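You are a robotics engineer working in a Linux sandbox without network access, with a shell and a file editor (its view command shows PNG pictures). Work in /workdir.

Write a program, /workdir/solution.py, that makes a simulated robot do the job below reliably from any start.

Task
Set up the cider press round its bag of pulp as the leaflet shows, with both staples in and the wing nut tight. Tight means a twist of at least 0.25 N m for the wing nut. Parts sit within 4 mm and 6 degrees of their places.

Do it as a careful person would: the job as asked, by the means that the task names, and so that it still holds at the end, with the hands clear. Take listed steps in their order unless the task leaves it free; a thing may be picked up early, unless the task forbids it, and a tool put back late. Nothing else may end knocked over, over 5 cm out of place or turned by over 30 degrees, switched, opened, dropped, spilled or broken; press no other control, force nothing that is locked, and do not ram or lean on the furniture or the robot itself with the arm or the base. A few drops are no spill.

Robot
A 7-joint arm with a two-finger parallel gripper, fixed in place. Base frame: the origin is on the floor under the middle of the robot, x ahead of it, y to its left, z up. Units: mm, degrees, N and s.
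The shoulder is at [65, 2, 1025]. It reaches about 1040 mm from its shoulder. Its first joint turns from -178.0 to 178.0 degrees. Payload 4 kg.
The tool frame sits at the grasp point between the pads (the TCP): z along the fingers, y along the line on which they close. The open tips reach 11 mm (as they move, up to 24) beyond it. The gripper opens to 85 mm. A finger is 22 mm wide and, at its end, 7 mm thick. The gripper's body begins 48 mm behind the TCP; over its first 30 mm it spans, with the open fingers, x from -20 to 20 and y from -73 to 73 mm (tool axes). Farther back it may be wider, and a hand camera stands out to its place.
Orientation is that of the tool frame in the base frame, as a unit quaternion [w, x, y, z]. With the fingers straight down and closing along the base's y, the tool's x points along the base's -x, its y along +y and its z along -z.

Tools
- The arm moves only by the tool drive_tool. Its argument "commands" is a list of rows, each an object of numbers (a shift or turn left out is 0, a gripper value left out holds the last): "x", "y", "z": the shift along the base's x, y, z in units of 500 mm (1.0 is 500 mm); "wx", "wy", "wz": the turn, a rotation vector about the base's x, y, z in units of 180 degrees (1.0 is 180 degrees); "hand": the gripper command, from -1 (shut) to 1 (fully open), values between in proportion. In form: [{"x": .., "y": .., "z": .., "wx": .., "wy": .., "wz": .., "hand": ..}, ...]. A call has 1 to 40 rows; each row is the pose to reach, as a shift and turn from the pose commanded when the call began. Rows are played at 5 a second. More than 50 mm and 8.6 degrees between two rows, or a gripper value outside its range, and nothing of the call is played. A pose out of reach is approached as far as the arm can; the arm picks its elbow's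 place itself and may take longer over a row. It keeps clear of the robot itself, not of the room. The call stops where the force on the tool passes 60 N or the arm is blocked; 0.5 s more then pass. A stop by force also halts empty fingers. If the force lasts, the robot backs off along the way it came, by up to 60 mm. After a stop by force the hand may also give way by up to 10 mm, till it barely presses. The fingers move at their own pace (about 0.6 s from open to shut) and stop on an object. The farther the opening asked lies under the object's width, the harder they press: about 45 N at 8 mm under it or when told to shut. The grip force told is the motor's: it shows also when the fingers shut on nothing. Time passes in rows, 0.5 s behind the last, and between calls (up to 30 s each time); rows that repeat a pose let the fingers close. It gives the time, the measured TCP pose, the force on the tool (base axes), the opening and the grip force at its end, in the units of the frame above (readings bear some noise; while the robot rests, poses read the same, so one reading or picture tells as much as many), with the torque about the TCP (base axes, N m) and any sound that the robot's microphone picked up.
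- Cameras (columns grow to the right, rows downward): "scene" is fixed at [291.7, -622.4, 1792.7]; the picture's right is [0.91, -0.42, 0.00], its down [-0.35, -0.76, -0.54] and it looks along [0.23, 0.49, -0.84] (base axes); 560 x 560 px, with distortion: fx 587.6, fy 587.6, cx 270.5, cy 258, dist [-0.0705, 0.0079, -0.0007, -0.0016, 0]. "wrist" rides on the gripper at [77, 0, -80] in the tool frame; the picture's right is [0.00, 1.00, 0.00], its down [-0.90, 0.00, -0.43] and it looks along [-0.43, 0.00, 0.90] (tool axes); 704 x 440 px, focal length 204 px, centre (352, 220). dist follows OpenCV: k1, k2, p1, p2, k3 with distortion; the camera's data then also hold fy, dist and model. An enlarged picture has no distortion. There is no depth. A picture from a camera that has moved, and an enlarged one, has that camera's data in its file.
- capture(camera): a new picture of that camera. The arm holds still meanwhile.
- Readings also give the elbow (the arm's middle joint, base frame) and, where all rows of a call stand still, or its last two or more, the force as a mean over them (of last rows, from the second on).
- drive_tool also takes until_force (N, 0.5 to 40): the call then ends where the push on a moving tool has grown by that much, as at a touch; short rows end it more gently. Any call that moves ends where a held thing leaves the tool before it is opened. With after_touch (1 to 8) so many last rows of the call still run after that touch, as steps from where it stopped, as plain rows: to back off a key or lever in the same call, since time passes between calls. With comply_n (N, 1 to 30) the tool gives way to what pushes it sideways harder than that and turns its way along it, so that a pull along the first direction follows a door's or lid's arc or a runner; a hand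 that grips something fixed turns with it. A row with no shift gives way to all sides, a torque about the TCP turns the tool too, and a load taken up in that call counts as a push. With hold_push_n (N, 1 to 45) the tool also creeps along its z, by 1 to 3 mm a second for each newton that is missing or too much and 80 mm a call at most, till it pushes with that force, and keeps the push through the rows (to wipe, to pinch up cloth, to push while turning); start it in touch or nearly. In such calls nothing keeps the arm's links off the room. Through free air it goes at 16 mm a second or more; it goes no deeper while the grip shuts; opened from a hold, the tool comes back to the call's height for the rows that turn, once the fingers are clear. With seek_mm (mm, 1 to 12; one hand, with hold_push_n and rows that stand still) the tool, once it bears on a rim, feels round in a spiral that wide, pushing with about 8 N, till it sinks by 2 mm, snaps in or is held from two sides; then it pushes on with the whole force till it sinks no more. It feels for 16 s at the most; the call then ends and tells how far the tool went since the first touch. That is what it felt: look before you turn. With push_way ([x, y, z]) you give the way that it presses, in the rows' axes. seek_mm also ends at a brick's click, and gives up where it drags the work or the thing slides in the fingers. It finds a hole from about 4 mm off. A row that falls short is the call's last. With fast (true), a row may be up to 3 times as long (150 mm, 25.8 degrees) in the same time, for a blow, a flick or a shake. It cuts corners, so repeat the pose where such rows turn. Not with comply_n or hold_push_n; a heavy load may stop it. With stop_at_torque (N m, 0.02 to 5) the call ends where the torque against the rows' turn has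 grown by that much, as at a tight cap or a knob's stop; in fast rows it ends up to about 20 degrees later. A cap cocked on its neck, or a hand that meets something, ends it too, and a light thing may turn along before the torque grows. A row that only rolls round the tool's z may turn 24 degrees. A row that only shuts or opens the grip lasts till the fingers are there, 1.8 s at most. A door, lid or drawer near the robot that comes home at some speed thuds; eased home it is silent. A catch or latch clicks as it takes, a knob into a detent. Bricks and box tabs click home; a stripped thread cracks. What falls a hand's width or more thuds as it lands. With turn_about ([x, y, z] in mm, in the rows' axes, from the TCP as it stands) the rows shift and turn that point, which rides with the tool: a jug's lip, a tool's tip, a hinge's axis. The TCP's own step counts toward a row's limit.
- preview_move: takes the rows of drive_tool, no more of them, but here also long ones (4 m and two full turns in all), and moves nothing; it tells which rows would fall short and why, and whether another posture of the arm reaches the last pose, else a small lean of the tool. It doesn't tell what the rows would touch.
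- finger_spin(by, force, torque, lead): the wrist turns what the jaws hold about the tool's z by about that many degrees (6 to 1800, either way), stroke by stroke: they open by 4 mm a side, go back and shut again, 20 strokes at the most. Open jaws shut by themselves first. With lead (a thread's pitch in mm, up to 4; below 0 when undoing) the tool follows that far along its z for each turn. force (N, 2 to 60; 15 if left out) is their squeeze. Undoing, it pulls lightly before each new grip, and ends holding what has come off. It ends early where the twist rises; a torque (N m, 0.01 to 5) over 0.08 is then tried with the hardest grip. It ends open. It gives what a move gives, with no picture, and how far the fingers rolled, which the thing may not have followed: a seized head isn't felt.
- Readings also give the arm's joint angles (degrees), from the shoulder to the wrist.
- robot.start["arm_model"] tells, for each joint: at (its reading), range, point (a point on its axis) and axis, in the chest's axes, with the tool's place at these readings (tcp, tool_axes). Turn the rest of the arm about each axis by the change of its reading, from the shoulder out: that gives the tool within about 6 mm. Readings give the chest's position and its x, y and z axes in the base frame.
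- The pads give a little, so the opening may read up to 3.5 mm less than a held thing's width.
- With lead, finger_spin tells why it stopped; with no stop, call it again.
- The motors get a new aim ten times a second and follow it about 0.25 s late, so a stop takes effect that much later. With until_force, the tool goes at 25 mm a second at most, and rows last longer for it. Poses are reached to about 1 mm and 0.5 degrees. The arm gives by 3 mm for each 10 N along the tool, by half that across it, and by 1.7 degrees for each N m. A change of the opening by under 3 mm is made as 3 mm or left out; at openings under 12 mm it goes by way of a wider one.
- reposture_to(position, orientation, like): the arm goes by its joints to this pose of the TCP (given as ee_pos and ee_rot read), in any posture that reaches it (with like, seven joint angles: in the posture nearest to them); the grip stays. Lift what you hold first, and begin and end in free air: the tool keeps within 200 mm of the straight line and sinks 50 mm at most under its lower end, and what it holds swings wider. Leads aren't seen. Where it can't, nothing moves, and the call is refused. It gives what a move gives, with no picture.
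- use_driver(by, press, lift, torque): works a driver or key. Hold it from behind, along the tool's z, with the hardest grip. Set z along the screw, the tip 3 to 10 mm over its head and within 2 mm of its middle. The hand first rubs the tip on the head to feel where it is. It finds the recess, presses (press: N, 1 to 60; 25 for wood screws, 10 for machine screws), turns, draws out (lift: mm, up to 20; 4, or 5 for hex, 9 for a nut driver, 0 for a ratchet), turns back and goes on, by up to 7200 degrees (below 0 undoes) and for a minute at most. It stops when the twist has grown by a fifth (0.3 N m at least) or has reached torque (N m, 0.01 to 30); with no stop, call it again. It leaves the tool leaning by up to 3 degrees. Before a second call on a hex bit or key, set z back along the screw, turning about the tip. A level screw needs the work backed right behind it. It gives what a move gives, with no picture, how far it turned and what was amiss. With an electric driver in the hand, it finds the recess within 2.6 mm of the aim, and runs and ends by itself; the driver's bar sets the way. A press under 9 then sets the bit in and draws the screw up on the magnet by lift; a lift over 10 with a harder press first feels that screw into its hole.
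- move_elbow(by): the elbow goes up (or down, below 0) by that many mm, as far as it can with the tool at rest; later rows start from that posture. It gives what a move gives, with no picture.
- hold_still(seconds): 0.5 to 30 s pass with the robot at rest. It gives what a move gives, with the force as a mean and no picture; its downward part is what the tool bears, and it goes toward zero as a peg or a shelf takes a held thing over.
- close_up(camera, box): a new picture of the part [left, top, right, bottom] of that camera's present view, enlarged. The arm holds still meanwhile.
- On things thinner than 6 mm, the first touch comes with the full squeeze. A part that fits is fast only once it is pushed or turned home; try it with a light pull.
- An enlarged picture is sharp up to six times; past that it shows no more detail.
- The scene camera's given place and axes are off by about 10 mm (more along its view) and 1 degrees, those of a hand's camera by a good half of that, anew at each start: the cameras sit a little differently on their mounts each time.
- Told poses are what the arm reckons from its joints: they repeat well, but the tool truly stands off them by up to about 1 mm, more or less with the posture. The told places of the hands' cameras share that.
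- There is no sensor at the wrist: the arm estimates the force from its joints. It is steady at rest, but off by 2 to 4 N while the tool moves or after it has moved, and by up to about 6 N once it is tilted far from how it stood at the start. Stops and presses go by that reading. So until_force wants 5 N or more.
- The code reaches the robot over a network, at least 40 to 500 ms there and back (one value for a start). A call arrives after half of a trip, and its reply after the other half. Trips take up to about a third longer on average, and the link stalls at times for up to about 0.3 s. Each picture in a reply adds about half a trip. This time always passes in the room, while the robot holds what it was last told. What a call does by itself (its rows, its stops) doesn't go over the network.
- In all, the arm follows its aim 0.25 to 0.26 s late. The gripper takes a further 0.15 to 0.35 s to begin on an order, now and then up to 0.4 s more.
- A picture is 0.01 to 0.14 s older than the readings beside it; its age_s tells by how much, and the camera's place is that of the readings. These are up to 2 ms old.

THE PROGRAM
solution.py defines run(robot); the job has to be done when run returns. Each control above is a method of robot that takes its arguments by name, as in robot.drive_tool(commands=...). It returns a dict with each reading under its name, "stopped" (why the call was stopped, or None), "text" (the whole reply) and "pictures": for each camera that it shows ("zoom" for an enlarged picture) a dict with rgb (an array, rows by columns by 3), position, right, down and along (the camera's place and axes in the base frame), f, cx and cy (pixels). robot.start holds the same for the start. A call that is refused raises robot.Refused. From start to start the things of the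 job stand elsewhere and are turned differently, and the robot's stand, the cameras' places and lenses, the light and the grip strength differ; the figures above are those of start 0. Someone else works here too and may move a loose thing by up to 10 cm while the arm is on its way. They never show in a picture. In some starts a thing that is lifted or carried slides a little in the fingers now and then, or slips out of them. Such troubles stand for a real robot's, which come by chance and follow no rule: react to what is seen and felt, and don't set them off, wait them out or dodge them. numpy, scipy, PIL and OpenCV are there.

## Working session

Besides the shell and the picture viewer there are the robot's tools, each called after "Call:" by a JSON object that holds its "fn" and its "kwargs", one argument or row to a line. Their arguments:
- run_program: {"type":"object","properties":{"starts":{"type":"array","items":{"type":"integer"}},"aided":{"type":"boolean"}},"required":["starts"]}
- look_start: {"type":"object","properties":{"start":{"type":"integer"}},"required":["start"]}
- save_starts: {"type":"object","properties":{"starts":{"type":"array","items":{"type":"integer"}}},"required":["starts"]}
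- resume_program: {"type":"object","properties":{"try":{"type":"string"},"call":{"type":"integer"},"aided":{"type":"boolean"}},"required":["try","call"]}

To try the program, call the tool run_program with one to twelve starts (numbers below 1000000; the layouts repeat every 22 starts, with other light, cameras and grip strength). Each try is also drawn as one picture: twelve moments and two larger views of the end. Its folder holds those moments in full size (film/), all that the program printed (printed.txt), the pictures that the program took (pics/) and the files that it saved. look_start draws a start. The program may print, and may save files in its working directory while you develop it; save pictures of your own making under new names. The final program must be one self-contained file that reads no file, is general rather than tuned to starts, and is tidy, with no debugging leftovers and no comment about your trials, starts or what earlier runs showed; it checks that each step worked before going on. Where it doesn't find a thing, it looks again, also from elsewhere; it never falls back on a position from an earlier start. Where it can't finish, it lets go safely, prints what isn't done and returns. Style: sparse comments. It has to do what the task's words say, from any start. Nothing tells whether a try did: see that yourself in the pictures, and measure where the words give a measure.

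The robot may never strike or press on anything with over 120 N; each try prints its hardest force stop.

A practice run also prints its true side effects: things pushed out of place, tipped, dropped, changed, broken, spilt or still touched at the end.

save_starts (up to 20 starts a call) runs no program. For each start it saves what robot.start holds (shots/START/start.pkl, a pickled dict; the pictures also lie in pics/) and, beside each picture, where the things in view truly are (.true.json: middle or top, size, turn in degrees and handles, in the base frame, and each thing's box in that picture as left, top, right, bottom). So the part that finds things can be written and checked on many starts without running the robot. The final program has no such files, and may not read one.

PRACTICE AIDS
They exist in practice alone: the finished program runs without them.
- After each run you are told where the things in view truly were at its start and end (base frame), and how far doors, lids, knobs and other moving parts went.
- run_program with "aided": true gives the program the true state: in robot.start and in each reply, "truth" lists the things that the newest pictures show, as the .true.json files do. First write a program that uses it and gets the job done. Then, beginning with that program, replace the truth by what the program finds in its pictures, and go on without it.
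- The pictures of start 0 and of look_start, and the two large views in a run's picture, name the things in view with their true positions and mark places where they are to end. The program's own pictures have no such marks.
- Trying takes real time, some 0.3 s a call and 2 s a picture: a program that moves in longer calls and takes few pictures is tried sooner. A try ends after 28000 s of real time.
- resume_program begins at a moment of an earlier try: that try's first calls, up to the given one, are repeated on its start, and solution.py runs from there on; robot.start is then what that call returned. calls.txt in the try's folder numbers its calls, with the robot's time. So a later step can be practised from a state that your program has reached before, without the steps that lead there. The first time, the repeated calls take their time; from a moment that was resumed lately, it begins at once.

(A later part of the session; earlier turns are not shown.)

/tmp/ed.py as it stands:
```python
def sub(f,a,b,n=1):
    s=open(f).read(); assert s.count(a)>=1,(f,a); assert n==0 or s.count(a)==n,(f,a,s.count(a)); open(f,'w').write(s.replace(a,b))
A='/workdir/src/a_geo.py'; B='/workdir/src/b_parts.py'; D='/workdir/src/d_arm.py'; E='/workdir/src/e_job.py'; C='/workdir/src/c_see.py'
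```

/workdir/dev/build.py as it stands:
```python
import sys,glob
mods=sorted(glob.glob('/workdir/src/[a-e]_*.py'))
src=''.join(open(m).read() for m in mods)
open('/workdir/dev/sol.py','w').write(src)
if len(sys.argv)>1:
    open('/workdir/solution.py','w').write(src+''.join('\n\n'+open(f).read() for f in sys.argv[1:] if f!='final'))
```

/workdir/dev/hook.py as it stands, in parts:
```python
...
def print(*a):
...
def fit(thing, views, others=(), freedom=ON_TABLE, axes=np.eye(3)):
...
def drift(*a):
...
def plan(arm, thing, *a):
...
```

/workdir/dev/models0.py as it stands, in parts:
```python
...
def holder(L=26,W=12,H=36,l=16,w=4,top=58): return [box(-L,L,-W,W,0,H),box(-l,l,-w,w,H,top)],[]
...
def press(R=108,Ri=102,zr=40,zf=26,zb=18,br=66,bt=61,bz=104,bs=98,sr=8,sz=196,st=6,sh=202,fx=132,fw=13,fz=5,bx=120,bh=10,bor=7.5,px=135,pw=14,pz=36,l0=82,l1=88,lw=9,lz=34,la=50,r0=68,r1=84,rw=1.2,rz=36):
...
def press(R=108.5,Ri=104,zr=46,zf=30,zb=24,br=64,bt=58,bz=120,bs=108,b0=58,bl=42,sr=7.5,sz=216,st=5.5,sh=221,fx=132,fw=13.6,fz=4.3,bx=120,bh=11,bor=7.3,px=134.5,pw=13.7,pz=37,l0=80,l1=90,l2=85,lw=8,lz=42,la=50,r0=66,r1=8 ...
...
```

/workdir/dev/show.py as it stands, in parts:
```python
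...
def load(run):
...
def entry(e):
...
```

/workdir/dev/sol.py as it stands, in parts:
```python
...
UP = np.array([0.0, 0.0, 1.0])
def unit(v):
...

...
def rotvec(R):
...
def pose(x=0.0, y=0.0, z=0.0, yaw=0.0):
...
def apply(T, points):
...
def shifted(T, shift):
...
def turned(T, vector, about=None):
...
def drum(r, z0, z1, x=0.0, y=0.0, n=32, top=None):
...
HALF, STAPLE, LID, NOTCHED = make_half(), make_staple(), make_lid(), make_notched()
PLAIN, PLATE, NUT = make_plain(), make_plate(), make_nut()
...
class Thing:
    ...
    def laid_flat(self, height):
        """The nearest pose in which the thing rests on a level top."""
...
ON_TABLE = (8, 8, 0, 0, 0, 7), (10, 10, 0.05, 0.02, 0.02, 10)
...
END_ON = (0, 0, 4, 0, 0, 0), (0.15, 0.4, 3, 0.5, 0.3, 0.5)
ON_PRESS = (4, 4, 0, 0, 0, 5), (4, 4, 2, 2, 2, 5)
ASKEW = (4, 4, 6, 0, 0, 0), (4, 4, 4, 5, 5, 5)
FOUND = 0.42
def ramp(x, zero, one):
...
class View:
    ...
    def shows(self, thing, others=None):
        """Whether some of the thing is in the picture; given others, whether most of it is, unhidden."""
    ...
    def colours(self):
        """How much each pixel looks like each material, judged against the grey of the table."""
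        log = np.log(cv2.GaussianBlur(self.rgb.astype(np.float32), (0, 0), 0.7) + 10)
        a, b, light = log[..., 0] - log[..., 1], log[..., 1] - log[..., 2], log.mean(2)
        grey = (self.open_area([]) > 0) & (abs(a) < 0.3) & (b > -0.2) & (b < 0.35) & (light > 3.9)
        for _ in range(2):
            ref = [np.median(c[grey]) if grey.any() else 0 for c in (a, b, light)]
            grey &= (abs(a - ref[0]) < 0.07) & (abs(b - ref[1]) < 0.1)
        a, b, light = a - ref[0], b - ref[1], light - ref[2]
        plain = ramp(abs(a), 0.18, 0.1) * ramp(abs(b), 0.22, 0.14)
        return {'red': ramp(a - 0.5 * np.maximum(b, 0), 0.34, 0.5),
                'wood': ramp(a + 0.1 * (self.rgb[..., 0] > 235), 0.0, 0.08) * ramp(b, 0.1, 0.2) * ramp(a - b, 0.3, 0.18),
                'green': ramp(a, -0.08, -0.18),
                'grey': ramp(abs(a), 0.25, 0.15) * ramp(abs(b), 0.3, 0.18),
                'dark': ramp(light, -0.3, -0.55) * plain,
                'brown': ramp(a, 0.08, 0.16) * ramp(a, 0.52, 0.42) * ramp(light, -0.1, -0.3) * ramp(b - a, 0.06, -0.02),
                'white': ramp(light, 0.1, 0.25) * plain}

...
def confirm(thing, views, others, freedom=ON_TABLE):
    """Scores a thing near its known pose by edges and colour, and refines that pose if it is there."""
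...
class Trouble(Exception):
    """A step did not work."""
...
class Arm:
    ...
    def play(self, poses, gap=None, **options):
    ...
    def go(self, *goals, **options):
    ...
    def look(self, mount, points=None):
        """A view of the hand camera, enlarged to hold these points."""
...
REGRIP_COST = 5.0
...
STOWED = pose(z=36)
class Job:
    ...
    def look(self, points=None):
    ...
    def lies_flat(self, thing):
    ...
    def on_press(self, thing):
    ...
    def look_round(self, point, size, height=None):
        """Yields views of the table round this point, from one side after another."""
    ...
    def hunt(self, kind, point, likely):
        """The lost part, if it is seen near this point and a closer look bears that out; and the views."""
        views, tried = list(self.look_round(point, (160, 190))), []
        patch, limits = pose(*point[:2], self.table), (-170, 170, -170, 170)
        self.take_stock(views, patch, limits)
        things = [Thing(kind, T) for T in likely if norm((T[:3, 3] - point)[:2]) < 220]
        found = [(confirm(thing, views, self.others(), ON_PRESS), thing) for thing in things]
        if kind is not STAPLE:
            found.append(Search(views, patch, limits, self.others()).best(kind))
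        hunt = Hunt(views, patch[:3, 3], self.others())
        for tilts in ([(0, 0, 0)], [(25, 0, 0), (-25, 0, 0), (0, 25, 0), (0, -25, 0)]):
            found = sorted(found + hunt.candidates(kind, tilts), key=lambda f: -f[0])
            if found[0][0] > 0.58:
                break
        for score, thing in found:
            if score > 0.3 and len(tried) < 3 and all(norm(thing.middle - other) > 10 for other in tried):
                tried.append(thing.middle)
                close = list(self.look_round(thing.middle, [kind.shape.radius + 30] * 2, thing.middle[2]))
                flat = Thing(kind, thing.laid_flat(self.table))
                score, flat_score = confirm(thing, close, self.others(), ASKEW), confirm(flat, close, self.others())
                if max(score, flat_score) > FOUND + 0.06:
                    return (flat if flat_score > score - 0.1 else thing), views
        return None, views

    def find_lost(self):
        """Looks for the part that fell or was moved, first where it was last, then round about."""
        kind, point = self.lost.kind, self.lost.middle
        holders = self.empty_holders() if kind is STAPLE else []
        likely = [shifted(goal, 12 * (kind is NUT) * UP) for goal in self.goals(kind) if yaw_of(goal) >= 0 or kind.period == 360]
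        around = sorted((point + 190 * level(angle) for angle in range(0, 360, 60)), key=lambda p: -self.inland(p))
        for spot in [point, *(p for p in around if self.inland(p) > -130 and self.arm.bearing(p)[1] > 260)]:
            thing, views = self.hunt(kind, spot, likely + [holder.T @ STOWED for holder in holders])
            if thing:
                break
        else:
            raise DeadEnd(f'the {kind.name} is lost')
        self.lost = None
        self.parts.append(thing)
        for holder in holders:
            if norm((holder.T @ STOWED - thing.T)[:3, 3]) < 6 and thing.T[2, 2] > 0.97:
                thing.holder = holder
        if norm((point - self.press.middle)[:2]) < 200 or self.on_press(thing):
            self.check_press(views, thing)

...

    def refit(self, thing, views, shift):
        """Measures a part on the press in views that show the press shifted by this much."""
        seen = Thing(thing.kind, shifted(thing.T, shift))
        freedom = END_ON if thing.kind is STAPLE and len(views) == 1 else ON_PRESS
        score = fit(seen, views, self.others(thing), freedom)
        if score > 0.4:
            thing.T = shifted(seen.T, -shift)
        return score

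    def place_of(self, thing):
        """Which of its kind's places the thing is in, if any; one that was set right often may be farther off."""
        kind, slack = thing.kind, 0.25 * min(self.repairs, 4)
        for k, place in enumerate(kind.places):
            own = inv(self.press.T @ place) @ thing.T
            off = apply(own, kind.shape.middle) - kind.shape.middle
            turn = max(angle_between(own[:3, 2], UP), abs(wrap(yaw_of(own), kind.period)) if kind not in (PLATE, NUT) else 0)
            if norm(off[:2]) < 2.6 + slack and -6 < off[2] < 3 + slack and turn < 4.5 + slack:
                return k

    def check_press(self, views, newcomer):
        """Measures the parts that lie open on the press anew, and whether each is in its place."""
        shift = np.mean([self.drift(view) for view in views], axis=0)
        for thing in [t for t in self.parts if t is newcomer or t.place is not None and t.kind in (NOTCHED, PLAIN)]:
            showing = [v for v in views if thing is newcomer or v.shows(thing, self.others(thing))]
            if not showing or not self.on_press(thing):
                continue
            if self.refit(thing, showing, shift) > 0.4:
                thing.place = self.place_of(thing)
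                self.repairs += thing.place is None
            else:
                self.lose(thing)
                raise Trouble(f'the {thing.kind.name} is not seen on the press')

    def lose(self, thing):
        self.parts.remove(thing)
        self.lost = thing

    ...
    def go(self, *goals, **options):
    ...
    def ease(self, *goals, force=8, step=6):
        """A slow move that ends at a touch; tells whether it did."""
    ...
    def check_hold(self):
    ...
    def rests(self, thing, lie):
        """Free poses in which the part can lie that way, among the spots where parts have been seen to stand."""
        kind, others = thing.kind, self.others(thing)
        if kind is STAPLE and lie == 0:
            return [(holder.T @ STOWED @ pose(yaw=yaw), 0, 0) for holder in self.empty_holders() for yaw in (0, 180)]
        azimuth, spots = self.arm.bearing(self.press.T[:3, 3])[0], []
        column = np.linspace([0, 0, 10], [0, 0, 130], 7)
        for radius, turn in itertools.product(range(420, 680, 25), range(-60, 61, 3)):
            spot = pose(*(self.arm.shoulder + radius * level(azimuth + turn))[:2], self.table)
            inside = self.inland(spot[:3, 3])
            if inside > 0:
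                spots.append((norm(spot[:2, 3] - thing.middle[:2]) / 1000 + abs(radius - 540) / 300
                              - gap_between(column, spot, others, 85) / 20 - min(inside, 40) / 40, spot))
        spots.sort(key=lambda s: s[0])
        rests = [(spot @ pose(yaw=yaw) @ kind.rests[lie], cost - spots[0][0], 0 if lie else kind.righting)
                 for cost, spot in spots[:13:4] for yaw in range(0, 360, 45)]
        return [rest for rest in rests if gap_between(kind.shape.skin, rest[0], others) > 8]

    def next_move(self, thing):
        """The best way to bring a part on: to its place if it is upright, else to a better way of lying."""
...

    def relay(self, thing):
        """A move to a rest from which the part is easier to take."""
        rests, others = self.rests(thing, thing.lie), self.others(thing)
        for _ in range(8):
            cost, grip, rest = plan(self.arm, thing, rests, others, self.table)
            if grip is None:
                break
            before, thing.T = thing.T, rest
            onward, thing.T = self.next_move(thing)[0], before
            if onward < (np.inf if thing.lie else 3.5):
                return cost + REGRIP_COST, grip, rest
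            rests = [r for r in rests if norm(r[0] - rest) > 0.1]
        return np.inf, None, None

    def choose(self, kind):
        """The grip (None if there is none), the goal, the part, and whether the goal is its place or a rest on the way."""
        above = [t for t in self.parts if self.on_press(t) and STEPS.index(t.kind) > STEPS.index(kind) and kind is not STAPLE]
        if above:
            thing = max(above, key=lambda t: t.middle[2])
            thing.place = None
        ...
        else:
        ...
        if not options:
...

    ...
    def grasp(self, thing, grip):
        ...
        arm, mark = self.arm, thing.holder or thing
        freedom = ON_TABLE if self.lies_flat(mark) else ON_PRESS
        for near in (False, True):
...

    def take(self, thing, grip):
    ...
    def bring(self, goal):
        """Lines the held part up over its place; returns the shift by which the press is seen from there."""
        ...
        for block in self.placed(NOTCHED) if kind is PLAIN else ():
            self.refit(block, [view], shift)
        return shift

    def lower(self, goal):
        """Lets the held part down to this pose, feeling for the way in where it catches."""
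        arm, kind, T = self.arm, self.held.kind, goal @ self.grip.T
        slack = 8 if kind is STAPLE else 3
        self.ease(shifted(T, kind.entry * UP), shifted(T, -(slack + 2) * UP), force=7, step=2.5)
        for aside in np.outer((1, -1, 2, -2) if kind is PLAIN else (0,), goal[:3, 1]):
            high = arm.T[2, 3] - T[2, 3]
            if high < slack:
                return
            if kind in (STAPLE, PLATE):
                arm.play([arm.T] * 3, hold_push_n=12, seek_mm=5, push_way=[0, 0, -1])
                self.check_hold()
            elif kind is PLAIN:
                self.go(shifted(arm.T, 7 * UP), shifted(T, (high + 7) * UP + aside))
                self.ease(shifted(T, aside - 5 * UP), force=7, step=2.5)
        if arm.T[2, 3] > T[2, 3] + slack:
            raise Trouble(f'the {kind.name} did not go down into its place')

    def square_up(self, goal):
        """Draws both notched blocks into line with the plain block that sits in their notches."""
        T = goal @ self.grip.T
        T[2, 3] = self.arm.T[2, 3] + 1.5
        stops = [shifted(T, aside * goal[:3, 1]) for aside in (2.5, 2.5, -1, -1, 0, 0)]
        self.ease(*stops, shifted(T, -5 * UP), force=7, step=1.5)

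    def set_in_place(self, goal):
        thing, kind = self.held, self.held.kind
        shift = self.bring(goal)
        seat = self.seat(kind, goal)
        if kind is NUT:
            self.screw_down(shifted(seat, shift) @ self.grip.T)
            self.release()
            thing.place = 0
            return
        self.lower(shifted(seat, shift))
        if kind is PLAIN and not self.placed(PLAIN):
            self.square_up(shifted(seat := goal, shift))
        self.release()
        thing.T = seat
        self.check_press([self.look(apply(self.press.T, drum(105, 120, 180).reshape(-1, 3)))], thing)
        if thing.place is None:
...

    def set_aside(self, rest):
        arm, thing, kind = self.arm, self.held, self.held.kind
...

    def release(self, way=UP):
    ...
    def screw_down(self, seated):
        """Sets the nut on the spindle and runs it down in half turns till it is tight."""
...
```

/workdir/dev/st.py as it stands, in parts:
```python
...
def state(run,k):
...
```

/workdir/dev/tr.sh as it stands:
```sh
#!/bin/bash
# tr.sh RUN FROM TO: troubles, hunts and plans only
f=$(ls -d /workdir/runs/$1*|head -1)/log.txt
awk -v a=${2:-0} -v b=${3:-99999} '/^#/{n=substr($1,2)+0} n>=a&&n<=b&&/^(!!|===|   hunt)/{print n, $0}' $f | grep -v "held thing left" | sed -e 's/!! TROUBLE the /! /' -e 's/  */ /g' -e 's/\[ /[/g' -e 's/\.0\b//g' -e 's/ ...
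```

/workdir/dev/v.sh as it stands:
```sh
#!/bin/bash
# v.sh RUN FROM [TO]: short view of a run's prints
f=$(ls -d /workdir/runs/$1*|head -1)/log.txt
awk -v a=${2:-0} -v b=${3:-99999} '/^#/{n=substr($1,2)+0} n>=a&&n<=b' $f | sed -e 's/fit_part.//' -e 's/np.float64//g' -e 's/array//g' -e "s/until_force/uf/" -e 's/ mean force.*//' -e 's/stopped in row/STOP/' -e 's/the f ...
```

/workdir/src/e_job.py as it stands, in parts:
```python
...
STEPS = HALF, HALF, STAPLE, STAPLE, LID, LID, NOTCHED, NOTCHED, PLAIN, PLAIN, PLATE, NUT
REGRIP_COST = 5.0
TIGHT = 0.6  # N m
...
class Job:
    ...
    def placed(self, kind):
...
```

View /tmp/s.png

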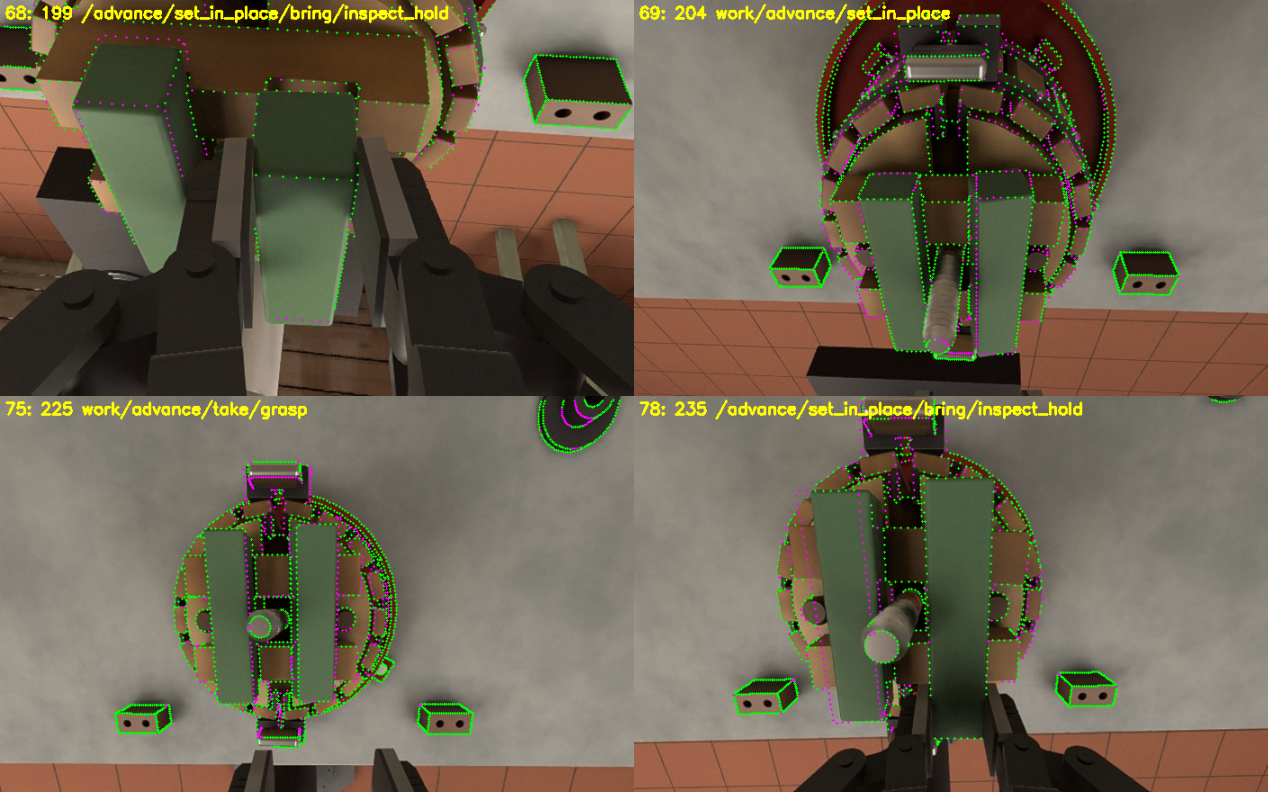

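```bash
cd /workdir/src
python3 - <<'E'
exec(open('/tmp/ed.py').read())
sub(C,"""'grey': ramp(abs(a), 0.25, 0.15) * ramp(abs(b), 0.3, 0.18),""","""'steel': 0.55 + 0.45 * ramp(abs(a), 0.25, 0.15) * ramp(abs(b), 0.3, 0.18),""")
sub(B,"'grey'","'steel'")
sub(C,"ASKEW = ","MEASURED = (3, 3, 0, 0, 0, 3), (2, 2, 0.4, 0.6, 0.6, 2)\nASKEW = ")
sub(E,"freedom = ON_TABLE if self.lies_flat(mark) else ON_PRESS","freedom = ON_TABLE if self.lies_flat(mark) else MEASURED")
# holder snapping
sub(E,'''                flat = Thing(kind, thing.laid_flat(self.table))
                score, flat_score = confirm(thing, close, self.others(), ASKEW), confirm(flat, close, self.others())
''','''                flat = Thing(kind, thing.laid_flat(self.table + 36 * (kind is STAPLE and thing.lie == 0) / 5.6))
                score, flat_score = confirm(thing, close, self.others(), ASKEW), confirm(flat, close, self.others())
''')
s=open(E).read(); a=s.index("                flat = Thing(kind, thing.laid_flat(self.table + 36"); b=s.index("        return None, views")
s=s[:a]+'''                flat = Thing(kind, thing.laid_flat(self.table))
                flat_score = 0 if kind is STAPLE and thing.lie == 0 else confirm(flat, close, self.others())
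                if max(score := confirm(thing, close, self.others(), ASKEW), flat_score) > FOUND + 0.06:
                    return (flat if flat_score > score - 0.1 else thing), views
'''+s[b:]
# check_press
a=s.index("    def refit(self"); b=s.index("    def place_of")
s=s[:a]+'''    def refit(self, thing, views, shift):
        """Measures a part on the press in views that show the press shifted by this much: score and part as seen."""
        best, others = (0, thing), self.others(thing)
        if len(views) == 1:
            freedoms = [END_ON if thing.kind is STAPLE else ON_PRESS]
        else:
            freedoms = [ON_PRESS, ASKEW, ((0, 0, 8, 24, 24, 0), ASKEW[1])]
        for freedom in freedoms:
            seen = Thing(thing.kind, shifted(thing.T, shift))
            score = fit(seen, views, others, freedom)
            if score > best[0] + 0.03:
                best = score, Thing(thing.kind, shifted(seen.T, -shift))
        return best

'''+s[b:]
a=s.index("    def check_press(self"); b=s.index("    def lose(")
s=s[:a]+'''    def check_press(self, views, newcomer):
        """Measures the parts that lie open on the press anew; what one view leaves in doubt is settled from three sides."""
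        shift = np.mean([self.drift(view) for view in views], axis=0)
        for thing in [t for t in self.parts if t is newcomer or t.place is not None and t.kind in (NOTCHED, PLAIN)]:
            showing = [v for v in views if thing is newcomer or v.shows(thing, self.others(thing))]
            if not showing or not self.on_press(thing):
                continue
            score, seen = self.refit(thing, showing, shift)
            if len(views) == 1 and (score < 0.55 or self.place_of(seen) is None):
                return self.check_press(list(self.look_round(self.press.middle, (130, 130), self.table + 150)), newcomer)
            if score < 0.4:
                self.lose(thing)
                raise Trouble(f'the {thing.kind.name} is not seen on the press')
            thing.T, thing.place = seen.T, self.place_of(seen)
            self.repairs += thing.place is None

'''+s[b:]
a=s.index("    def relay(self"); b=s.index("    def choose(")
s=s[:a]+'''    def relay(self, thing):
        """A move to a rest from which the part is easier to take."""
        before, rests = thing.T, []
        for rest, cost, lean in self.rests(thing, thing.lie):
            thing.T = rest
            if (onward := self.next_move(thing)[0]) < (np.inf if thing.lie else 3.5):
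                rests.append((rest, cost + onward / 3, lean))
        thing.T = before
        cost, grip, rest = plan(self.arm, thing, rests, self.others(thing), self.table)
        return cost / 4 + REGRIP_COST, grip, rest

'''+s[b:]
a=s.index("    def lower(self"); b=s.index("    def set_aside(")
s=s[:a]+'''    def lower(self, goal):
        """Lets the held part down to this pose, feeling for the way in where it catches."""
        arm, kind, T = self.arm, self.held.kind, goal @ self.grip.T
        slack = 8 if kind is STAPLE else 3
        self.ease(shifted(T, kind.entry * UP), shifted(T, -(slack + 2) * UP), force=7, step=2.5)
        if arm.T[2, 3] > T[2, 3] + slack and kind in (STAPLE, PLATE):
            arm.play([arm.T] * 3, hold_push_n=12, seek_mm=5, push_way=[0, 0, -1])
            self.check_hold()
        if arm.T[2, 3] > T[2, 3] + slack:
            raise Trouble(f'the {kind.name} did not go down into its place')

    def hook_in(self, seat, goal):
        """Dips the plain block's outer edge into both notches, draws them into line, levels it and centres it."""
        arm, out = self.arm, unit((goal[:3, 3] - self.press.T[:3, 3]) * [1, 1, 0])
        S, T = seat @ self.grip.T, goal @ self.grip.T
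        leant = turned(S, 12 * np.cross(UP, out), seat[:3, 3] + 12 * out)
        stops = [(leant, -1.5, PLAIN.entry), (leant, -1.5, 2.5), *[(leant, 2, 2.5)] * 2, *[(S, 2, 2.5)] * 2,
                 *[(T, 2, 1.5)] * 2, *[(T, -1, 1.5)] * 3, (T, 0, 1.5), (T, 0, -5)]
        for _ in range(2):
            self.ease(*(shifted(at, aside * out + high * UP) for at, aside, high in stops), force=7, step=2)
            if arm.T[2, 3] < T[2, 3] + 3 and norm(rotvec(arm.T @ inv(T))) < 3:
                return
            self.go(shifted(arm.T, 10 * UP))
        raise Trouble('the plain block did not go down into its notches')

    def set_in_place(self, goal):
        thing, kind = self.held, self.held.kind
        shift = self.bring(goal)
        seat = self.seat(kind, goal)
        if kind is NUT:
            self.screw_down(shifted(seat, shift) @ self.grip.T)
            self.release()
            thing.place = 0
            return
        if kind is PLAIN:
            self.hook_in(shifted(seat, shift), shifted(seat := goal, shift))
        else:
            self.lower(shifted(seat, shift))
        self.release()
        thing.T = seat
        self.check_press([self.look(apply(self.press.T, drum(105, 120, 180).reshape(-1, 3)))], thing)
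        if thing.place is None:
            raise Trouble(f'the {kind.name} is not in its place')

'''+s[b:]
open(E,'w').write(s)
sub(E,'''            self.refit(block, [view], shift)
''','''            score, seen = self.refit(block, [view], shift)
            block.T = seen.T if score > 0.55 else block.T
''')
sub(E,'''        spots.sort(key=lambda s: s[0])
        rests = [(spot @ pose(yaw=yaw) @ kind.rests[lie], cost - spots[0][0], 0 if lie else kind.righting)
                 for cost, spot in spots[:13:4] for yaw in range(0, 360, 45)]
''','''        apart = []
        for cost, spot in sorted(spots, key=lambda s: s[0]):
            if all(norm(spot - other) > 65 for _, other in apart):
                apart.append((cost, spot))
        rests = [(spot @ pose(yaw=yaw) @ kind.rests[lie], cost - apart[0][0], 0 if lie else kind.righting)
                 for cost, spot in apart[:5] for yaw in range(0, 360, 45)]
''')
sub(E,'''            if norm((holder.T @ STOWED - thing.T)[:3, 3]) < 6 and thing.T[2, 2] > 0.97:''','''            if norm((holder.T @ STOWED - thing.T)[:3, 3]) < 8 and thing.T[2, 2] > 0.97:''')
E
cd ../dev; python3 build.py hook.py; export OMP_NUM_THREADS=1; (python3 t_plan.py 0 1 2 3 4 5 6 7 8 9 10 12 14 20 > /tmp/p1 2>&1 &  python3 t_tip.py 24 staple > /tmp/p2 2>&1; wait); cat /tmp/p1 /tmp/p2; cat ../runs/020_*/log.txt | grep -A3 "pic.* work/advance/set_in_place$" | grep fit | awk '{print $2,$3,$4}' | sed 's/moved//' | sort | awk '{k=$1; v=($2+0>0?$2:$3); a[k]=a[k]" "v} END{for(k in a)print k,a[k]}'
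```

```text
0 press 2.4/24 | wing  1.6/16 RELAY[ 616. -273.] 10
1 notch 2.4/16 5
2 plain 4.0/32 RELAY[590. 270.] | wing  5.2/32 RELAY[ 517. -297.] 21
3 half  1.6/16 | press 2.4/24 6
4 plain 5.4/40 RELAY[579. 166.] | wing  2.8/8 RELAY[ 482. -345.] 29
5 notch 2.4/16 RELAY[ 563. -317.] | wing  14.0/43 RELAY[ 529. -367.] 49
6 half  1.6/16 | press 1.6/16 6
7  5
8  5
9 plain 8.0/16 RELAY[554. 285.] | wing  5.2/32 RELAY[ 554. -285.] 23
10 baske 5.9/32 RELAY[ 587. -247.] 8
12 baske 5.1/24 RELAY[ 575. -273.] | wing  0.8/8 RELAY[ 546. -343.] 10
14 baske 4.3/16 RELAY[531. 431.] | notch 8.8/18 RELAY[119. 668.] 36
20 plain 3.0/16 | wing  8.4/25 RELAY[ 558. -222.] 9
staple 1 23/24 3s | ok: PUSH ->1 c6 ->0 c8 ; ->1 c6 ->0 c10 ; ->1 c8 ->0 c7 ; ->1 c4 ->0 c8 ; ->1 c5 ->0 c7 ; ->1 c4 ->0 c8 ; ->1 c5 ->0 c9 ; ->1 c4 ->0 c | bad: r374 gap13 PUSH NOPUSH
basket  0.67 0.69 0.74 0.76 0.76 0.76 0.81
plain  0.47 0.74 0.76 0.76 0.79 0.80 0.80 0.81 0.81 0.83 0.83 0.83 0.83 0.83 0.83 0.83 0.84 0.84 0.84 0.84 0.84 0.85 0.85 0.85 0.85 0.85 0.86 0.86 0.87 0.87 0.88
half  0.83 0.83 0.83 0.84
notched  0.86 0.86 0.87 0.87 0.91 0.93
staple  0.33 0.48 0.53 0.57 0.59 0.70 0.79
```

```bash
cd /workdir/dev; sed -i 's/^REGRIP_COST = 5.0/REGRIP_COST = 6.5/' ../src/e_job.py; python3 build.py hook.py; cat > d.py <<'E'
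from st import *
for run in ('020_start9','020_start1','020_start4','017_start1','017_start4','019_start0'):
  L=load(run); ks=[k for k in range(len(L)-2) if all('look_round' in L[i][4] and 'hunt' in L[i][4] or 'find_lost' in L[i][4] for i in (k,k+1,k+2)) and ('look_round' not in L[k-1][4])][:3]
  for k in ks:
    j,_=state(run,k); views=[entry(L[i])[0] for i in range(k,k+3)]
    if len(j.placed(HALF))<2: continue
    shift=np.mean([j.drift(v) for v in views],0); out=[]
    for p in STAPLE.places:
        T=j.press.T@p; ex=[t for t in j.parts if t.kind is STAPLE and norm((t.T-T)[:3,3])<10]
        t=ex[0] if ex else Thing(STAPLE,T)
        if not all(v.shows(t) for v in views): continue
        q,seen=j.refit(t,views,shift); out.append(f"{'there' if ex else 'absent'} {q:.2f} {apply(inv(T),seen.T[:3,3])} {j.place_of(seen)}")
    print(run,k,out)
E
python3 d.py
```

```text
020_start9 32 []
020_start9 43 ['absent 0.40 [ -1.4   1.3 -10.9] None']
020_start1 32 ['there 0.62 [-3.  -1.  -0.1] None']
020_start1 40 ['there 0.59 [-2.7 -1.3 -5.1] None']
020_start1 48 ['there 0.60 [-4.4 -1.3 -1.2] None']
019_start0 39 ['there 0.72 [ 0.3  0.6 -6.8] None']
```

```bash
cd /workdir/dev; python3 - <<'E'
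exec(open('/tmp/ed.py').read())
sub(E,'''        if len(views) == 1:
            freedoms = [END_ON if thing.kind is STAPLE else ON_PRESS]
        else:
            freedoms = [ON_PRESS, ASKEW, ((0, 0, 8, 24, 24, 0), ASKEW[1])]
        for freedom in freedoms:
''','''        freedoms = [END_ON] if thing.kind is STAPLE else [ON_PRESS, ASKEW, ((0, 0, 8, 24, 24, 0), ASKEW[1])][:len(views)]
        for freedom in freedoms:
''')
E
python3 build.py hook.py; sed -i 's/\[:3\]$/[:6]/; s/if not all(v.shows(t) for v in views)/if not any(v.shows(t) for v in views)/' d.py; python3 d.py; ./v.sh 020_start1 | grep -B1 -A2 "pic.* work/advance/set_in_place$" | grep -A2 pic | grep -B2 staple; ./v.sh 020_start4 | grep -A2 "pic.* work/advance/set_in_place$" | grep -B2 staple;  ./v.sh 020_start5 | grep -A2 "pic.* work/advance/set_in_place$" | grep -B2 staple
```

```text
020_start9 32 ['there 0.55 [-0.1 -0.7 -7.5] None']
020_start9 43 ['there 0.62 [ 0.2 -0.8 -6.9] None', 'absent 0.17 [ 0.1  0.1 -4. ] 1']
020_start1 32 ['there 0.55 [-0.2 -0.6 -2. ] 0', 'absent 0.35 [-0.2 -0.1 -6.2] None']
020_start1 40 ['there 0.62 [-0.6 -0.5 -3.9] 0', 'absent 0.20 [ 0.  -0.   3.1] None']
020_start1 48 ['there 0.51 [-0.7 -0.5 -3.7] 0', 'absent 0.21 [ 0.2 -0.   2.7] 1']
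020_start1 56 ['there 0.44 [-0.2 -0.8 -0.5] 0', 'absent 0.18 [ 0.  -0.   1.9] 1']
020_start1 64 ['there 0.45 [-0.2 -0.7 -0.6] 0', 'absent 0.33 [ 0.8  0.1 -5.5] 1']
020_start1 72 ['there 0.52 [-0.1 -0.7 -1.5] 0', 'absent 0.22 [-0.1 -0.   2.4] 1']
019_start0 39 ['there 0.60 [ 0.4 -0.3 -3.8] 0', 'absent 0.20 [-0.6 -0.  -5. ] 1']
#76 pic29 work/advance/set_in_place
 drift [0.1 -0.3 -0.1]
 fit staple 0.79 moved [0.3 0. -1.9] [0. 0.5 0.1] at [425.2 50.3 867.9] yaw 90.4 tilt 0.5
#86 pic34 work/advance/set_in_place
 drift [-0.1 0.1 0.2]
 fit staple 0.57 moved [-0.1 0.1 -1.2] [-0. -0. 0.3] at [423.7 -49.5 869.3] yaw 89.1 tilt 0.0
--
#104 pic39 work/advance/set_in_place
 drift [-0.3 0.1 -0.3]
 fit staple 0.70 moved [-0.2 0.2 -2.6] [-0.1 -0.3 0.4] at [603.5 -52.8 867.5] yaw -90.7 tilt 0.3
#79 pic29 work/advance/set_in_place
 drift [-0.1 -0.3 -0.1]
 fit staple 0.53 moved [0.1 0. -0.6] [-0. 0.1 0.1] at [476.4 -101.3 869. ] yaw 89.8 tilt 0.1
--
#95 pic34 work/advance/set_in_place
 drift [-0.4 0.1 -0.1]
 fit staple 0.48 moved [0.1 0.1 2.3] [-0. 0.2 0.2] at [656.3 -101.2 872.1] yaw -90.0 tilt 0.2
```

```bash
cd /workdir/dev; python3 - <<'E'
exec(open('/tmp/ed.py').read())
sub(E,"-6 < off[2] < 3 + slack","-9 < off[2] < 3 + slack")
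sub(E,"(score < 0.55 or self.place_of(seen) is None)","(score < (0.42 if thing.kind is STAPLE else 0.55) or self.place_of(seen) is None)")
sub(E,'''            if norm((holder.T @ STOWED - thing.T)[:3, 3]) < 8 and thing.T[2, 2] > 0.97:
                thing.holder = holder
''','''            if norm((holder.T @ STOWED - thing.T)[:3, 3] / [6, 6, 12]) < 1 and thing.T[2, 2] > 0.97:
                thing.T, thing.holder = holder.T @ STOWED, holder
''')
E
python3 build.py hook.py
```

```text
(no output)
```

Call:
{"fn": "run_program", "kwargs": {
  "starts": [1,4,9,14],
  "aided": true
}}

```text
start 1: the program ran to its end; ended at 1209 s after 445 calls; force stops 0; side effects: none; picture: runs/021_start1/film.png
truly, at the start (base frame, mm): basket half middle [627.0, -72.0, 791.0], turned 83.0 degrees; locking staple middle [397.0, -130.0, 772.0], turned -90.0 degrees; half lid middle [413.0, -253.0, 757.0], turned 170.0 degrees; notched block middle [528.0, 492.0, 753.0], turned -14.0 degrees; plain block middle [628.0, 320.0, 752.0], turned 155.0 degrees; basket half middle [582.0, 192.0, 791.0], turned 66.0 degrees; locking staple middle [397.0, 230.0, 772.0], turned -90.0 degrees; half lid middle [671.0, -410.0, 757.0], turned 0.0 degrees; notched block middle [343.0, 170.0, 753.0], turned 92.0 degrees; plain block middle [581.0, 410.0, 752.0], turned -158.0 degrees; pressure plate middle [728.0, -225.0, 751.0], turned 143.0 degrees; wing nut middle [465.0, -429.0, 758.0], turned -163.0 degrees
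truly, at the end (base frame, mm): basket half middle [516.0, 91.0, 823.0], turned 89.0 degrees; locking staple middle [605.0, 51.0, 870.0], turned -89.0 degrees; half lid middle [516.0, 11.0, 879.0], turned -90.0 degrees; notched block middle [545.0, 50.0, 891.0], turned 90.0 degrees; plain block middle [515.0, 27.0, 910.0], turned -180.0 degrees; basket half middle [515.0, 10.0, 823.0], turned -90.0 degrees; locking staple middle [426.0, 52.0, 870.0], turned -89.0 degrees; half lid middle [515.0, 89.0, 879.0], turned 90.0 degrees; notched block middle [487.0, 50.0, 891.0], turned 90.0 degrees; plain block middle [516.0, 73.0, 910.0], turned 180.0 degrees; pressure plate middle [515.0, 50.0, 933.0], turned 41.0 degrees; wing nut middle [515.0, 50.0, 962.0], turned -52.0 degrees
#35 basket half left the fingers; #102 staple left the fingers; #129 staple did not go down into its place; #172 half lid left the fingers; #325 wing nut left the fingers [5 troubles]

start 4: the program ran to its end; ended at 853 s after 328 calls; force stops 0; side effects: none; picture: runs/021_start4/film.png
truly, at the start (base frame, mm): basket half middle [542.0, -236.0, 791.0], turned 88.0 degrees; locking staple middle [397.0, -230.0, 772.0], turned -90.0 degrees; half lid middle [549.0, -347.0, 757.0], turned -104.0 degrees; notched block middle [463.0, 338.0, 753.0], turned -85.0 degrees; plain block middle [385.0, 275.0, 752.0], turned -104.0 degrees; basket half middle [564.0, 162.0, 791.0], turned 99.0 degrees; locking staple middle [397.0, 130.0, 772.0], turned -90.0 degrees; half lid middle [453.0, -513.0, 757.0], turned 82.0 degrees; notched block middle [653.0, 345.0, 753.0], turned -176.0 degrees; plain block middle [359.0, -19.0, 752.0], turned -84.0 degrees; pressure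 plate middle [699.0, -324.0, 751.0], turned -105.0 degrees; wing nut middle [598.0, -490.0, 758.0], turned 45.0 degrees
truly, at the end (base frame, mm): basket half middle [515.0, -91.0, 823.0], turned -90.0 degrees; locking staple middle [424.0, -50.0, 870.0], turned -90.0 degrees; half lid middle [515.0, -89.0, 879.0], turned -90.0 degrees; notched block middle [487.0, -50.0, 891.0], turned 90.0 degrees; plain block middle [515.0, -26.0, 910.0], turned -180.0 degrees; basket half middle [515.0, -9.0, 823.0], turned 90.0 degrees; locking staple middle [605.0, -50.0, 870.0], turned 90.0 degrees; half lid middle [515.0, -11.0, 879.0], turned 90.0 degrees; notched block middle [544.0, -50.0, 891.0], turned 90.0 degrees; plain block middle [517.0, -74.0, 910.0], turned -179.0 degrees; pressure plate middle [515.0, -50.0, 933.0], turned 169.0 degrees; wing nut middle [515.0, -50.0, 962.0], turned 142.0 degrees
 [0 troubles]

start 9: the program ran to its end; ended at 662 s after 260 calls; force stops 0; side effects: none; picture: runs/021_start9/film.png
truly, at the start (base frame, mm): basket half middle [730.0, -129.0, 791.0], turned 57.0 degrees; locking staple middle [497.0, -180.0, 772.0], turned -90.0 degrees; half lid middle [598.0, -295.0, 757.0], turned -82.0 degrees; notched block middle [533.0, 389.0, 753.0], turned -148.0 degrees; plain block middle [751.0, 357.0, 752.0], turned -61.0 degrees; basket half middle [662.0, 164.0, 791.0], turned 83.0 degrees; locking staple middle [497.0, 180.0, 772.0], turned -90.0 degrees; half lid middle [522.0, -420.0, 757.0], turned -78.0 degrees; notched block middle [570.0, 286.0, 753.0], turned -156.0 degrees; plain block middle [678.0, 330.0, 752.0], turned -92.0 degrees; pressure plate middle [562.0, -517.0,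 751.0], turned -83.0 degrees; wing nut middle [829.0, -276.0, 758.0], turned -134.0 degrees
truly, at the end (base frame, mm): basket half middle [615.0, -41.0, 823.0], turned -90.0 degrees; locking staple middle [599.0, -117.0, 744.0], turned 29.0 degrees; half lid middle [598.0, -295.0, 757.0], turned -82.0 degrees; notched block middle [533.0, 389.0, 753.0], turned -148.0 degrees; plain block middle [751.0, 357.0, 752.0], turned -61.0 degrees; basket half middle [616.0, 40.0, 823.0], turned 90.0 degrees; locking staple middle [525.0, 0.0, 870.0], turned -91.0 degrees; half lid middle [522.0, -420.0, 757.0], turned -78.0 degrees; notched block middle [570.0, 286.0, 753.0], turned -156.0 degrees; plain block middle [678.0, 330.0, 752.0], turned -92.0 degrees; pressure plate middle [562.0, -517.0, 751.0], turned -83.0 degrees; wing nut middle [829.0, -276.0, 758.0], turned -134.0 degrees
#88 staple left the fingers; #258 staple is lost; #260 Stopped: the staple is lost. Not fitted: staple, [3 troubles]

start 14: the program ran to its end; ended at 948 s after 376 calls; force stops 0; side effects: none; picture: runs/021_start14/film.png
truly, at the start (base frame, mm): basket half middle [632.0, 485.0, 791.0], turned 26.0 degrees; locking staple middle [408.0, 224.0, 772.0], turned -45.0 degrees; half lid middle [542.0, 224.0, 757.0], turned -75.0 degrees; notched block middle [373.0, 597.0, 753.0], turned -115.0 degrees; plain block middle [90.0, 479.0, 752.0], turned 134.0 degrees; basket half middle [59.0, 698.0, 791.0], turned -152.0 degrees; locking staple middle [153.0, 479.0, 772.0], turned -45.0 degrees; half lid middle [590.0, 50.0, 757.0], turned -86.0 degrees; notched block middle [202.0, 808.0, 753.0], turned 156.0 degrees; plain block middle [214.0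, 554.0, 752.0], turned -64.0 degrees; pressure plate middle [653.0, 290.0, 751.0], turned 136.0 degrees; wing nut middle [694.0, 148.0, 758.0], turned -15.0 degrees
truly, at the end (base frame, mm): basket half middle [393.0, 406.0, 823.0], turned -45.0 degrees; locking staple middle [428.0, 500.0, 870.0], turned 132.0 degrees; half lid middle [392.0, 405.0, 879.0], turned -45.0 degrees; notched block middle [384.0, 454.0, 891.0], turned 135.0 degrees; plain block middle [90.0, 479.0, 752.0], turned 134.0 degrees; basket half middle [336.0, 464.0, 823.0], turned 135.0 degrees; locking staple middle [301.0, 372.0, 870.0], turned -46.0 degrees; half lid middle [337.0, 463.0, 879.0], turned 135.0 degrees; notched block middle [157.0, 816.0, 753.0], turned -129.0 degrees; plain block middle [214.0, 554.0, 752.0], turned -64.0 degrees; pressure plate middle [653.0, 290.0, 751.0], turned 136.0 degrees; wing nut middle [694.0, 148.0, 758.0], turned -15.0 degrees; leaflet middle [400.0, 831.0, 873.0], turned -45.0 degrees
#35 basket half left the fingers; #63 basket half did not go down into its place; #195 notched block left the fingers; #208 !! TROUBLE a move was refused (it found no way t; #222 !! TROUBLE a move was refused (it found no way t; #236 !! TROUBLE a move was refused (it found no way t; #362 !! TROUBLE a move was refused (it found no way t; #364 Stopped: a move was refused (it found no way the [16 troubles]
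```

```bash
cd /workdir/dev; W=230 ./tr.sh 021_start9 | head -12; W=170 ./v.sh 021_start9 85 94 | grep -v "fit " | cut -c1-170; echo; W=250 ./v.sh 021_start14 188 210 | grep -v "look_round\|drift"
```

```text
88 ! staple left the fingers
96 hunt staple 0.50 [608 -127 742] lie 1; 0.46 [589 -122 767] lie 1; 0.45 [600 -139 748] lie 1 2s TRUE [([589, -123, 747], 22, 86), ([525, 0, 870], -91, 0)]
96 hunt staple 0.57 [592 -118 751] lie 1; 0.46 [600 -138 747] lie 1; 0.44 [577 -120 767] lie 0 7s TRUE [([589, -123, 747], 22, 86), ([525, 0, 870], -91, 0)]
112 hunt staple 0.49 [593 -124 780] lie 0; 0.45 [613 -133 745] lie 1; 0.42 [591 -131 741] lie 1 3s TRUE [([599, -117, 744], 29, 90), ([525, 0, 870], -91, 0)]
112 hunt staple 0.51 [589 -118 779] lie 0; 0.50 [589 -118 779] lie 0; 0.46 [613 -133 744] lie 1 8s TRUE [([599, -117, 744], 29, 90), ([525, 0, 870], -91, 0)]
138 hunt staple 0.33 [668 -69 789] lie 0; 0.31 [674 46 859] lie 1; 0.30 [643 96 794] lie 0 3s TRUE [([599, -117, 744], 29, 90), ([525, 0, 870], -91, 0)]
138 hunt staple 0.36 [645 96 789] lie 0; 0.35 [647 94 792] lie 0; 0.35 [647 94 792] lie 0 9s TRUE [([599, -117, 744], 29, 90), ([525, 0, 870], -91, 0)]
162 hunt staple 0.29 [570 -374 768] lie 0; 0.21 [555 -388 758] lie 1; 0.21 [662 -264 772] lie 0 2s TRUE [([599, -117, 744], 29, 90), ([525, 0, 870], -91, 0)]
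162 hunt staple 0.23 [604 -151 768] lie 0; 0.22 [605 -147 762] lie 0; 0.20 [583 -383 774] lie 0 8s TRUE [([599, -117, 744], 29, 90), ([525, 0, 870], -91, 0)]
168 hunt staple 0.38 [676 1 903] lie 0; 0.37 [696 0 873] lie 1; 0.36 [681 -17 905] lie 0 3s TRUE [([599, -117, 744], 29, 90), ([525, 0, 870], -91, 0)]
168 hunt staple 0.44 [688 -28 863] lie 0; 0.36 [652 -63 858] lie 1; 0.36 [686 -29 864] lie 0 9s TRUE [([599, -117, 744], 29, 90), ([525, 0, 870], -91, 0)]
192 hunt staple 0.51 [524 9 913] lie 0; 0.29 [557 -47 871] lie 1; 0.29 [499 15 786] lie 1 3s TRUE [([599, -117, 744], 29, 90), ([525, 0, 870], -91, 0)]
#85 t191 work/advance/take/grasp/ease n2 {'uf': 10} p[496.5 -181.1 807.3] F[-1.6 1.6 0.2] M[-0.19, -0.1, -0.03] gap 26.0 gf 0.1 q[-9 40 21 100 -20 43 -50] 
#86 t193 work/advance/take/grasp n4 p[496.5 -181.1 807.4] F[-1.5 1.5 0.3] M[-0.17, -0.07, -0.04] gap 8.1 gf 29.4 q[-9 40 21 100 -20 43 -50] 
#87 t195 work/advance/take/go/go n7 p[496.8 -181.4 857.4] F[-1.7 0.9 -0.4] M[-0.13, -0.09, -0.14] gap 8.1 gf 29.8 q[-8 35 23 98 -17 50 -52] 
#88 t198 k/advance/set_in_place/bring/carry/go/go n28 p[588.2 -124.8 908.2] F[-0.2 0.4 0.9] M[-0.04, -0.06, 0.04] gap 0.0 gf 23.8 q[-11 38 4 78 -3 64 -1] STOP 12: the hel
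!! TROUBLE the arm was stopped on its way (STOP 12: the held thing left the tool; the commanded pose is now the measured one)
!! TROUBLE the staple left the fingers
#89 t200 work/back_off n4 p[588.4 -125.1 908.4] F[-0.9 0.7 -0.2] M[-0.03, 0.08, 0.1] gap 26.0 gf 0.1 q[-11 38 4 78 -3 64 -1] 
#90 t202 work/back_off n9 p[588.2 -124.1 978.4] F[-0.5 -0.4 -0.6] M[0.2, 0.02, 0.03] gap 26.0 gf 0.1 q[-11 34 4 71 -2 75 -2] 
#91 t205 t/hunt/look_round/look_down/travel/go/go n8 p[517.5 -108.3 1113.3] F[-1.9 -0.2 -0.2] M[0.03, -0.17, 0.09] gap 26.0 gf 0.0 q[-11 17 4 74 -1 82 1] 
#92 pic32 ance/find_lost/hunt/look_round/look_down
#93 t208 t/hunt/look_round/look_down/travel/go/go n14 p[505.7 -246.8 1085.2] F[-2.6 1.4 0.9] M[-0.21, -0.14, 0.0] gap 26.0 gf 0.0 q[-45 30 -7 64 -17 90 86] 
#94 pic33 ance/find_lost/hunt/look_round/look_down

#188 t503 work/advance/take/travel/go/go n20 p[204.3 775.1 862.7] F[0.5 -1.5 0.2] M[0.19, 0.02, -0.18] gap 42.3 gf 0.0 q[80 66 9 32 -14 66 -99] 
#189 pic63 work/advance/take/grasp
 fit notched block 0.92 moved [-0.6 0.2 -0. ] [0. 0. 0.] at [201.8 808.7 752.6] yaw 155.5 tilt 0.0
#190 t504 work/advance/take/grasp/go/go n2 p[202.5 782.1 839.4] F[1.6 0.9 -1.2] M[-0.08, 0.23, -0.05] gap 42.0 gf 0.1 q[80 68 9 30 -14 65 -99] 
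#191 t508 work/advance/take/grasp/ease n15 {'uf': 10} p[202. 804.5 773.1] F[0.6 0.5 1.4] M[-0.19, -0.05, -0.29] gap 42.3 gf 0.0 q[80 78 10 19 -14 66 -102] 
#192 pic64 work/advance/take/grasp
 fit notched block 0.92 moved [0.1 -0.4 -0. ] [0. 0. 0.] at [201.8 808.2 752.6] yaw 155.5 tilt 0.0
#193 t510 work/advance/take/grasp n4 p[202.3 804.9 774.6] F[-0.9 0.3 2.7] M[0.06, -0.22, -0.49] gap 24.1 gf 30.4 q[80 78 10 19 -14 66 -102] 
#194 t512 work/advance/take/go/go n7 p[201.8 800.7 822.3] F[0.5 1.8 -1.2] M[-0.25, 0.07, -0.19] gap 24.1 gf 31.0 q[80 75 10 18 -14 70 -102] 
#195 t515 work/advance/set_aside/carry/go/go n20 p[163.6 746.2 852.2] F[0.5 1.3 0.5] M[-0.19, 0.07, -0.13] gap 0.0 gf 24.7 q[80 72 4 17 -11 84 -56] STOP 9: the held thing left the tool; the commanded pose is now the measured one heard: thud
!! TROUBLE the arm was stopped on its way (STOP 9: the held thing left the tool; the commanded pose is now the measured one)
!! TROUBLE the notched block left the fingers
#196 t517 work/back_off n4 p[163.5 746.3 852.2] F[0.2 1.6 0.6] M[-0.24, 0.02, -0.12] gap 42.0 gf 0.1 q[80 72 4 17 -11 84 -56] 
#197 t520 work/back_off n9 p[169.5 728.6 921.4] F[0.6 1.1 -0.2] M[-0.2, 0.09, -0.17] gap 42.0 gf 0.0 q[79 67 4 17 -11 90 -56] 
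 search notched block 0.88 (([156.3, 816.6, 752.6]), (51.0))
 hunt notched block 0.89 [156. 817. 752.] lie 0; 0.69 [156. 817. 752.] lie 2; 0.67 [156. 817. 752.] lie 2 7s TRUE [([384.0, 454.0, 891.0], 135.0, 0), ([157.0, 816.0, 753.0], -129.0, 0)]
!! TROUBLE a move was refused (it found no way there; nothing moved)
#209 t552 work/back_off n4 p[256.7 610.3 1067.2] F[2.3 2. -0.6] M[-0.28, 0.21, -0.05] gap 42.0 gf 0.2 q[33 48 -65 60 22 69 61] 
```

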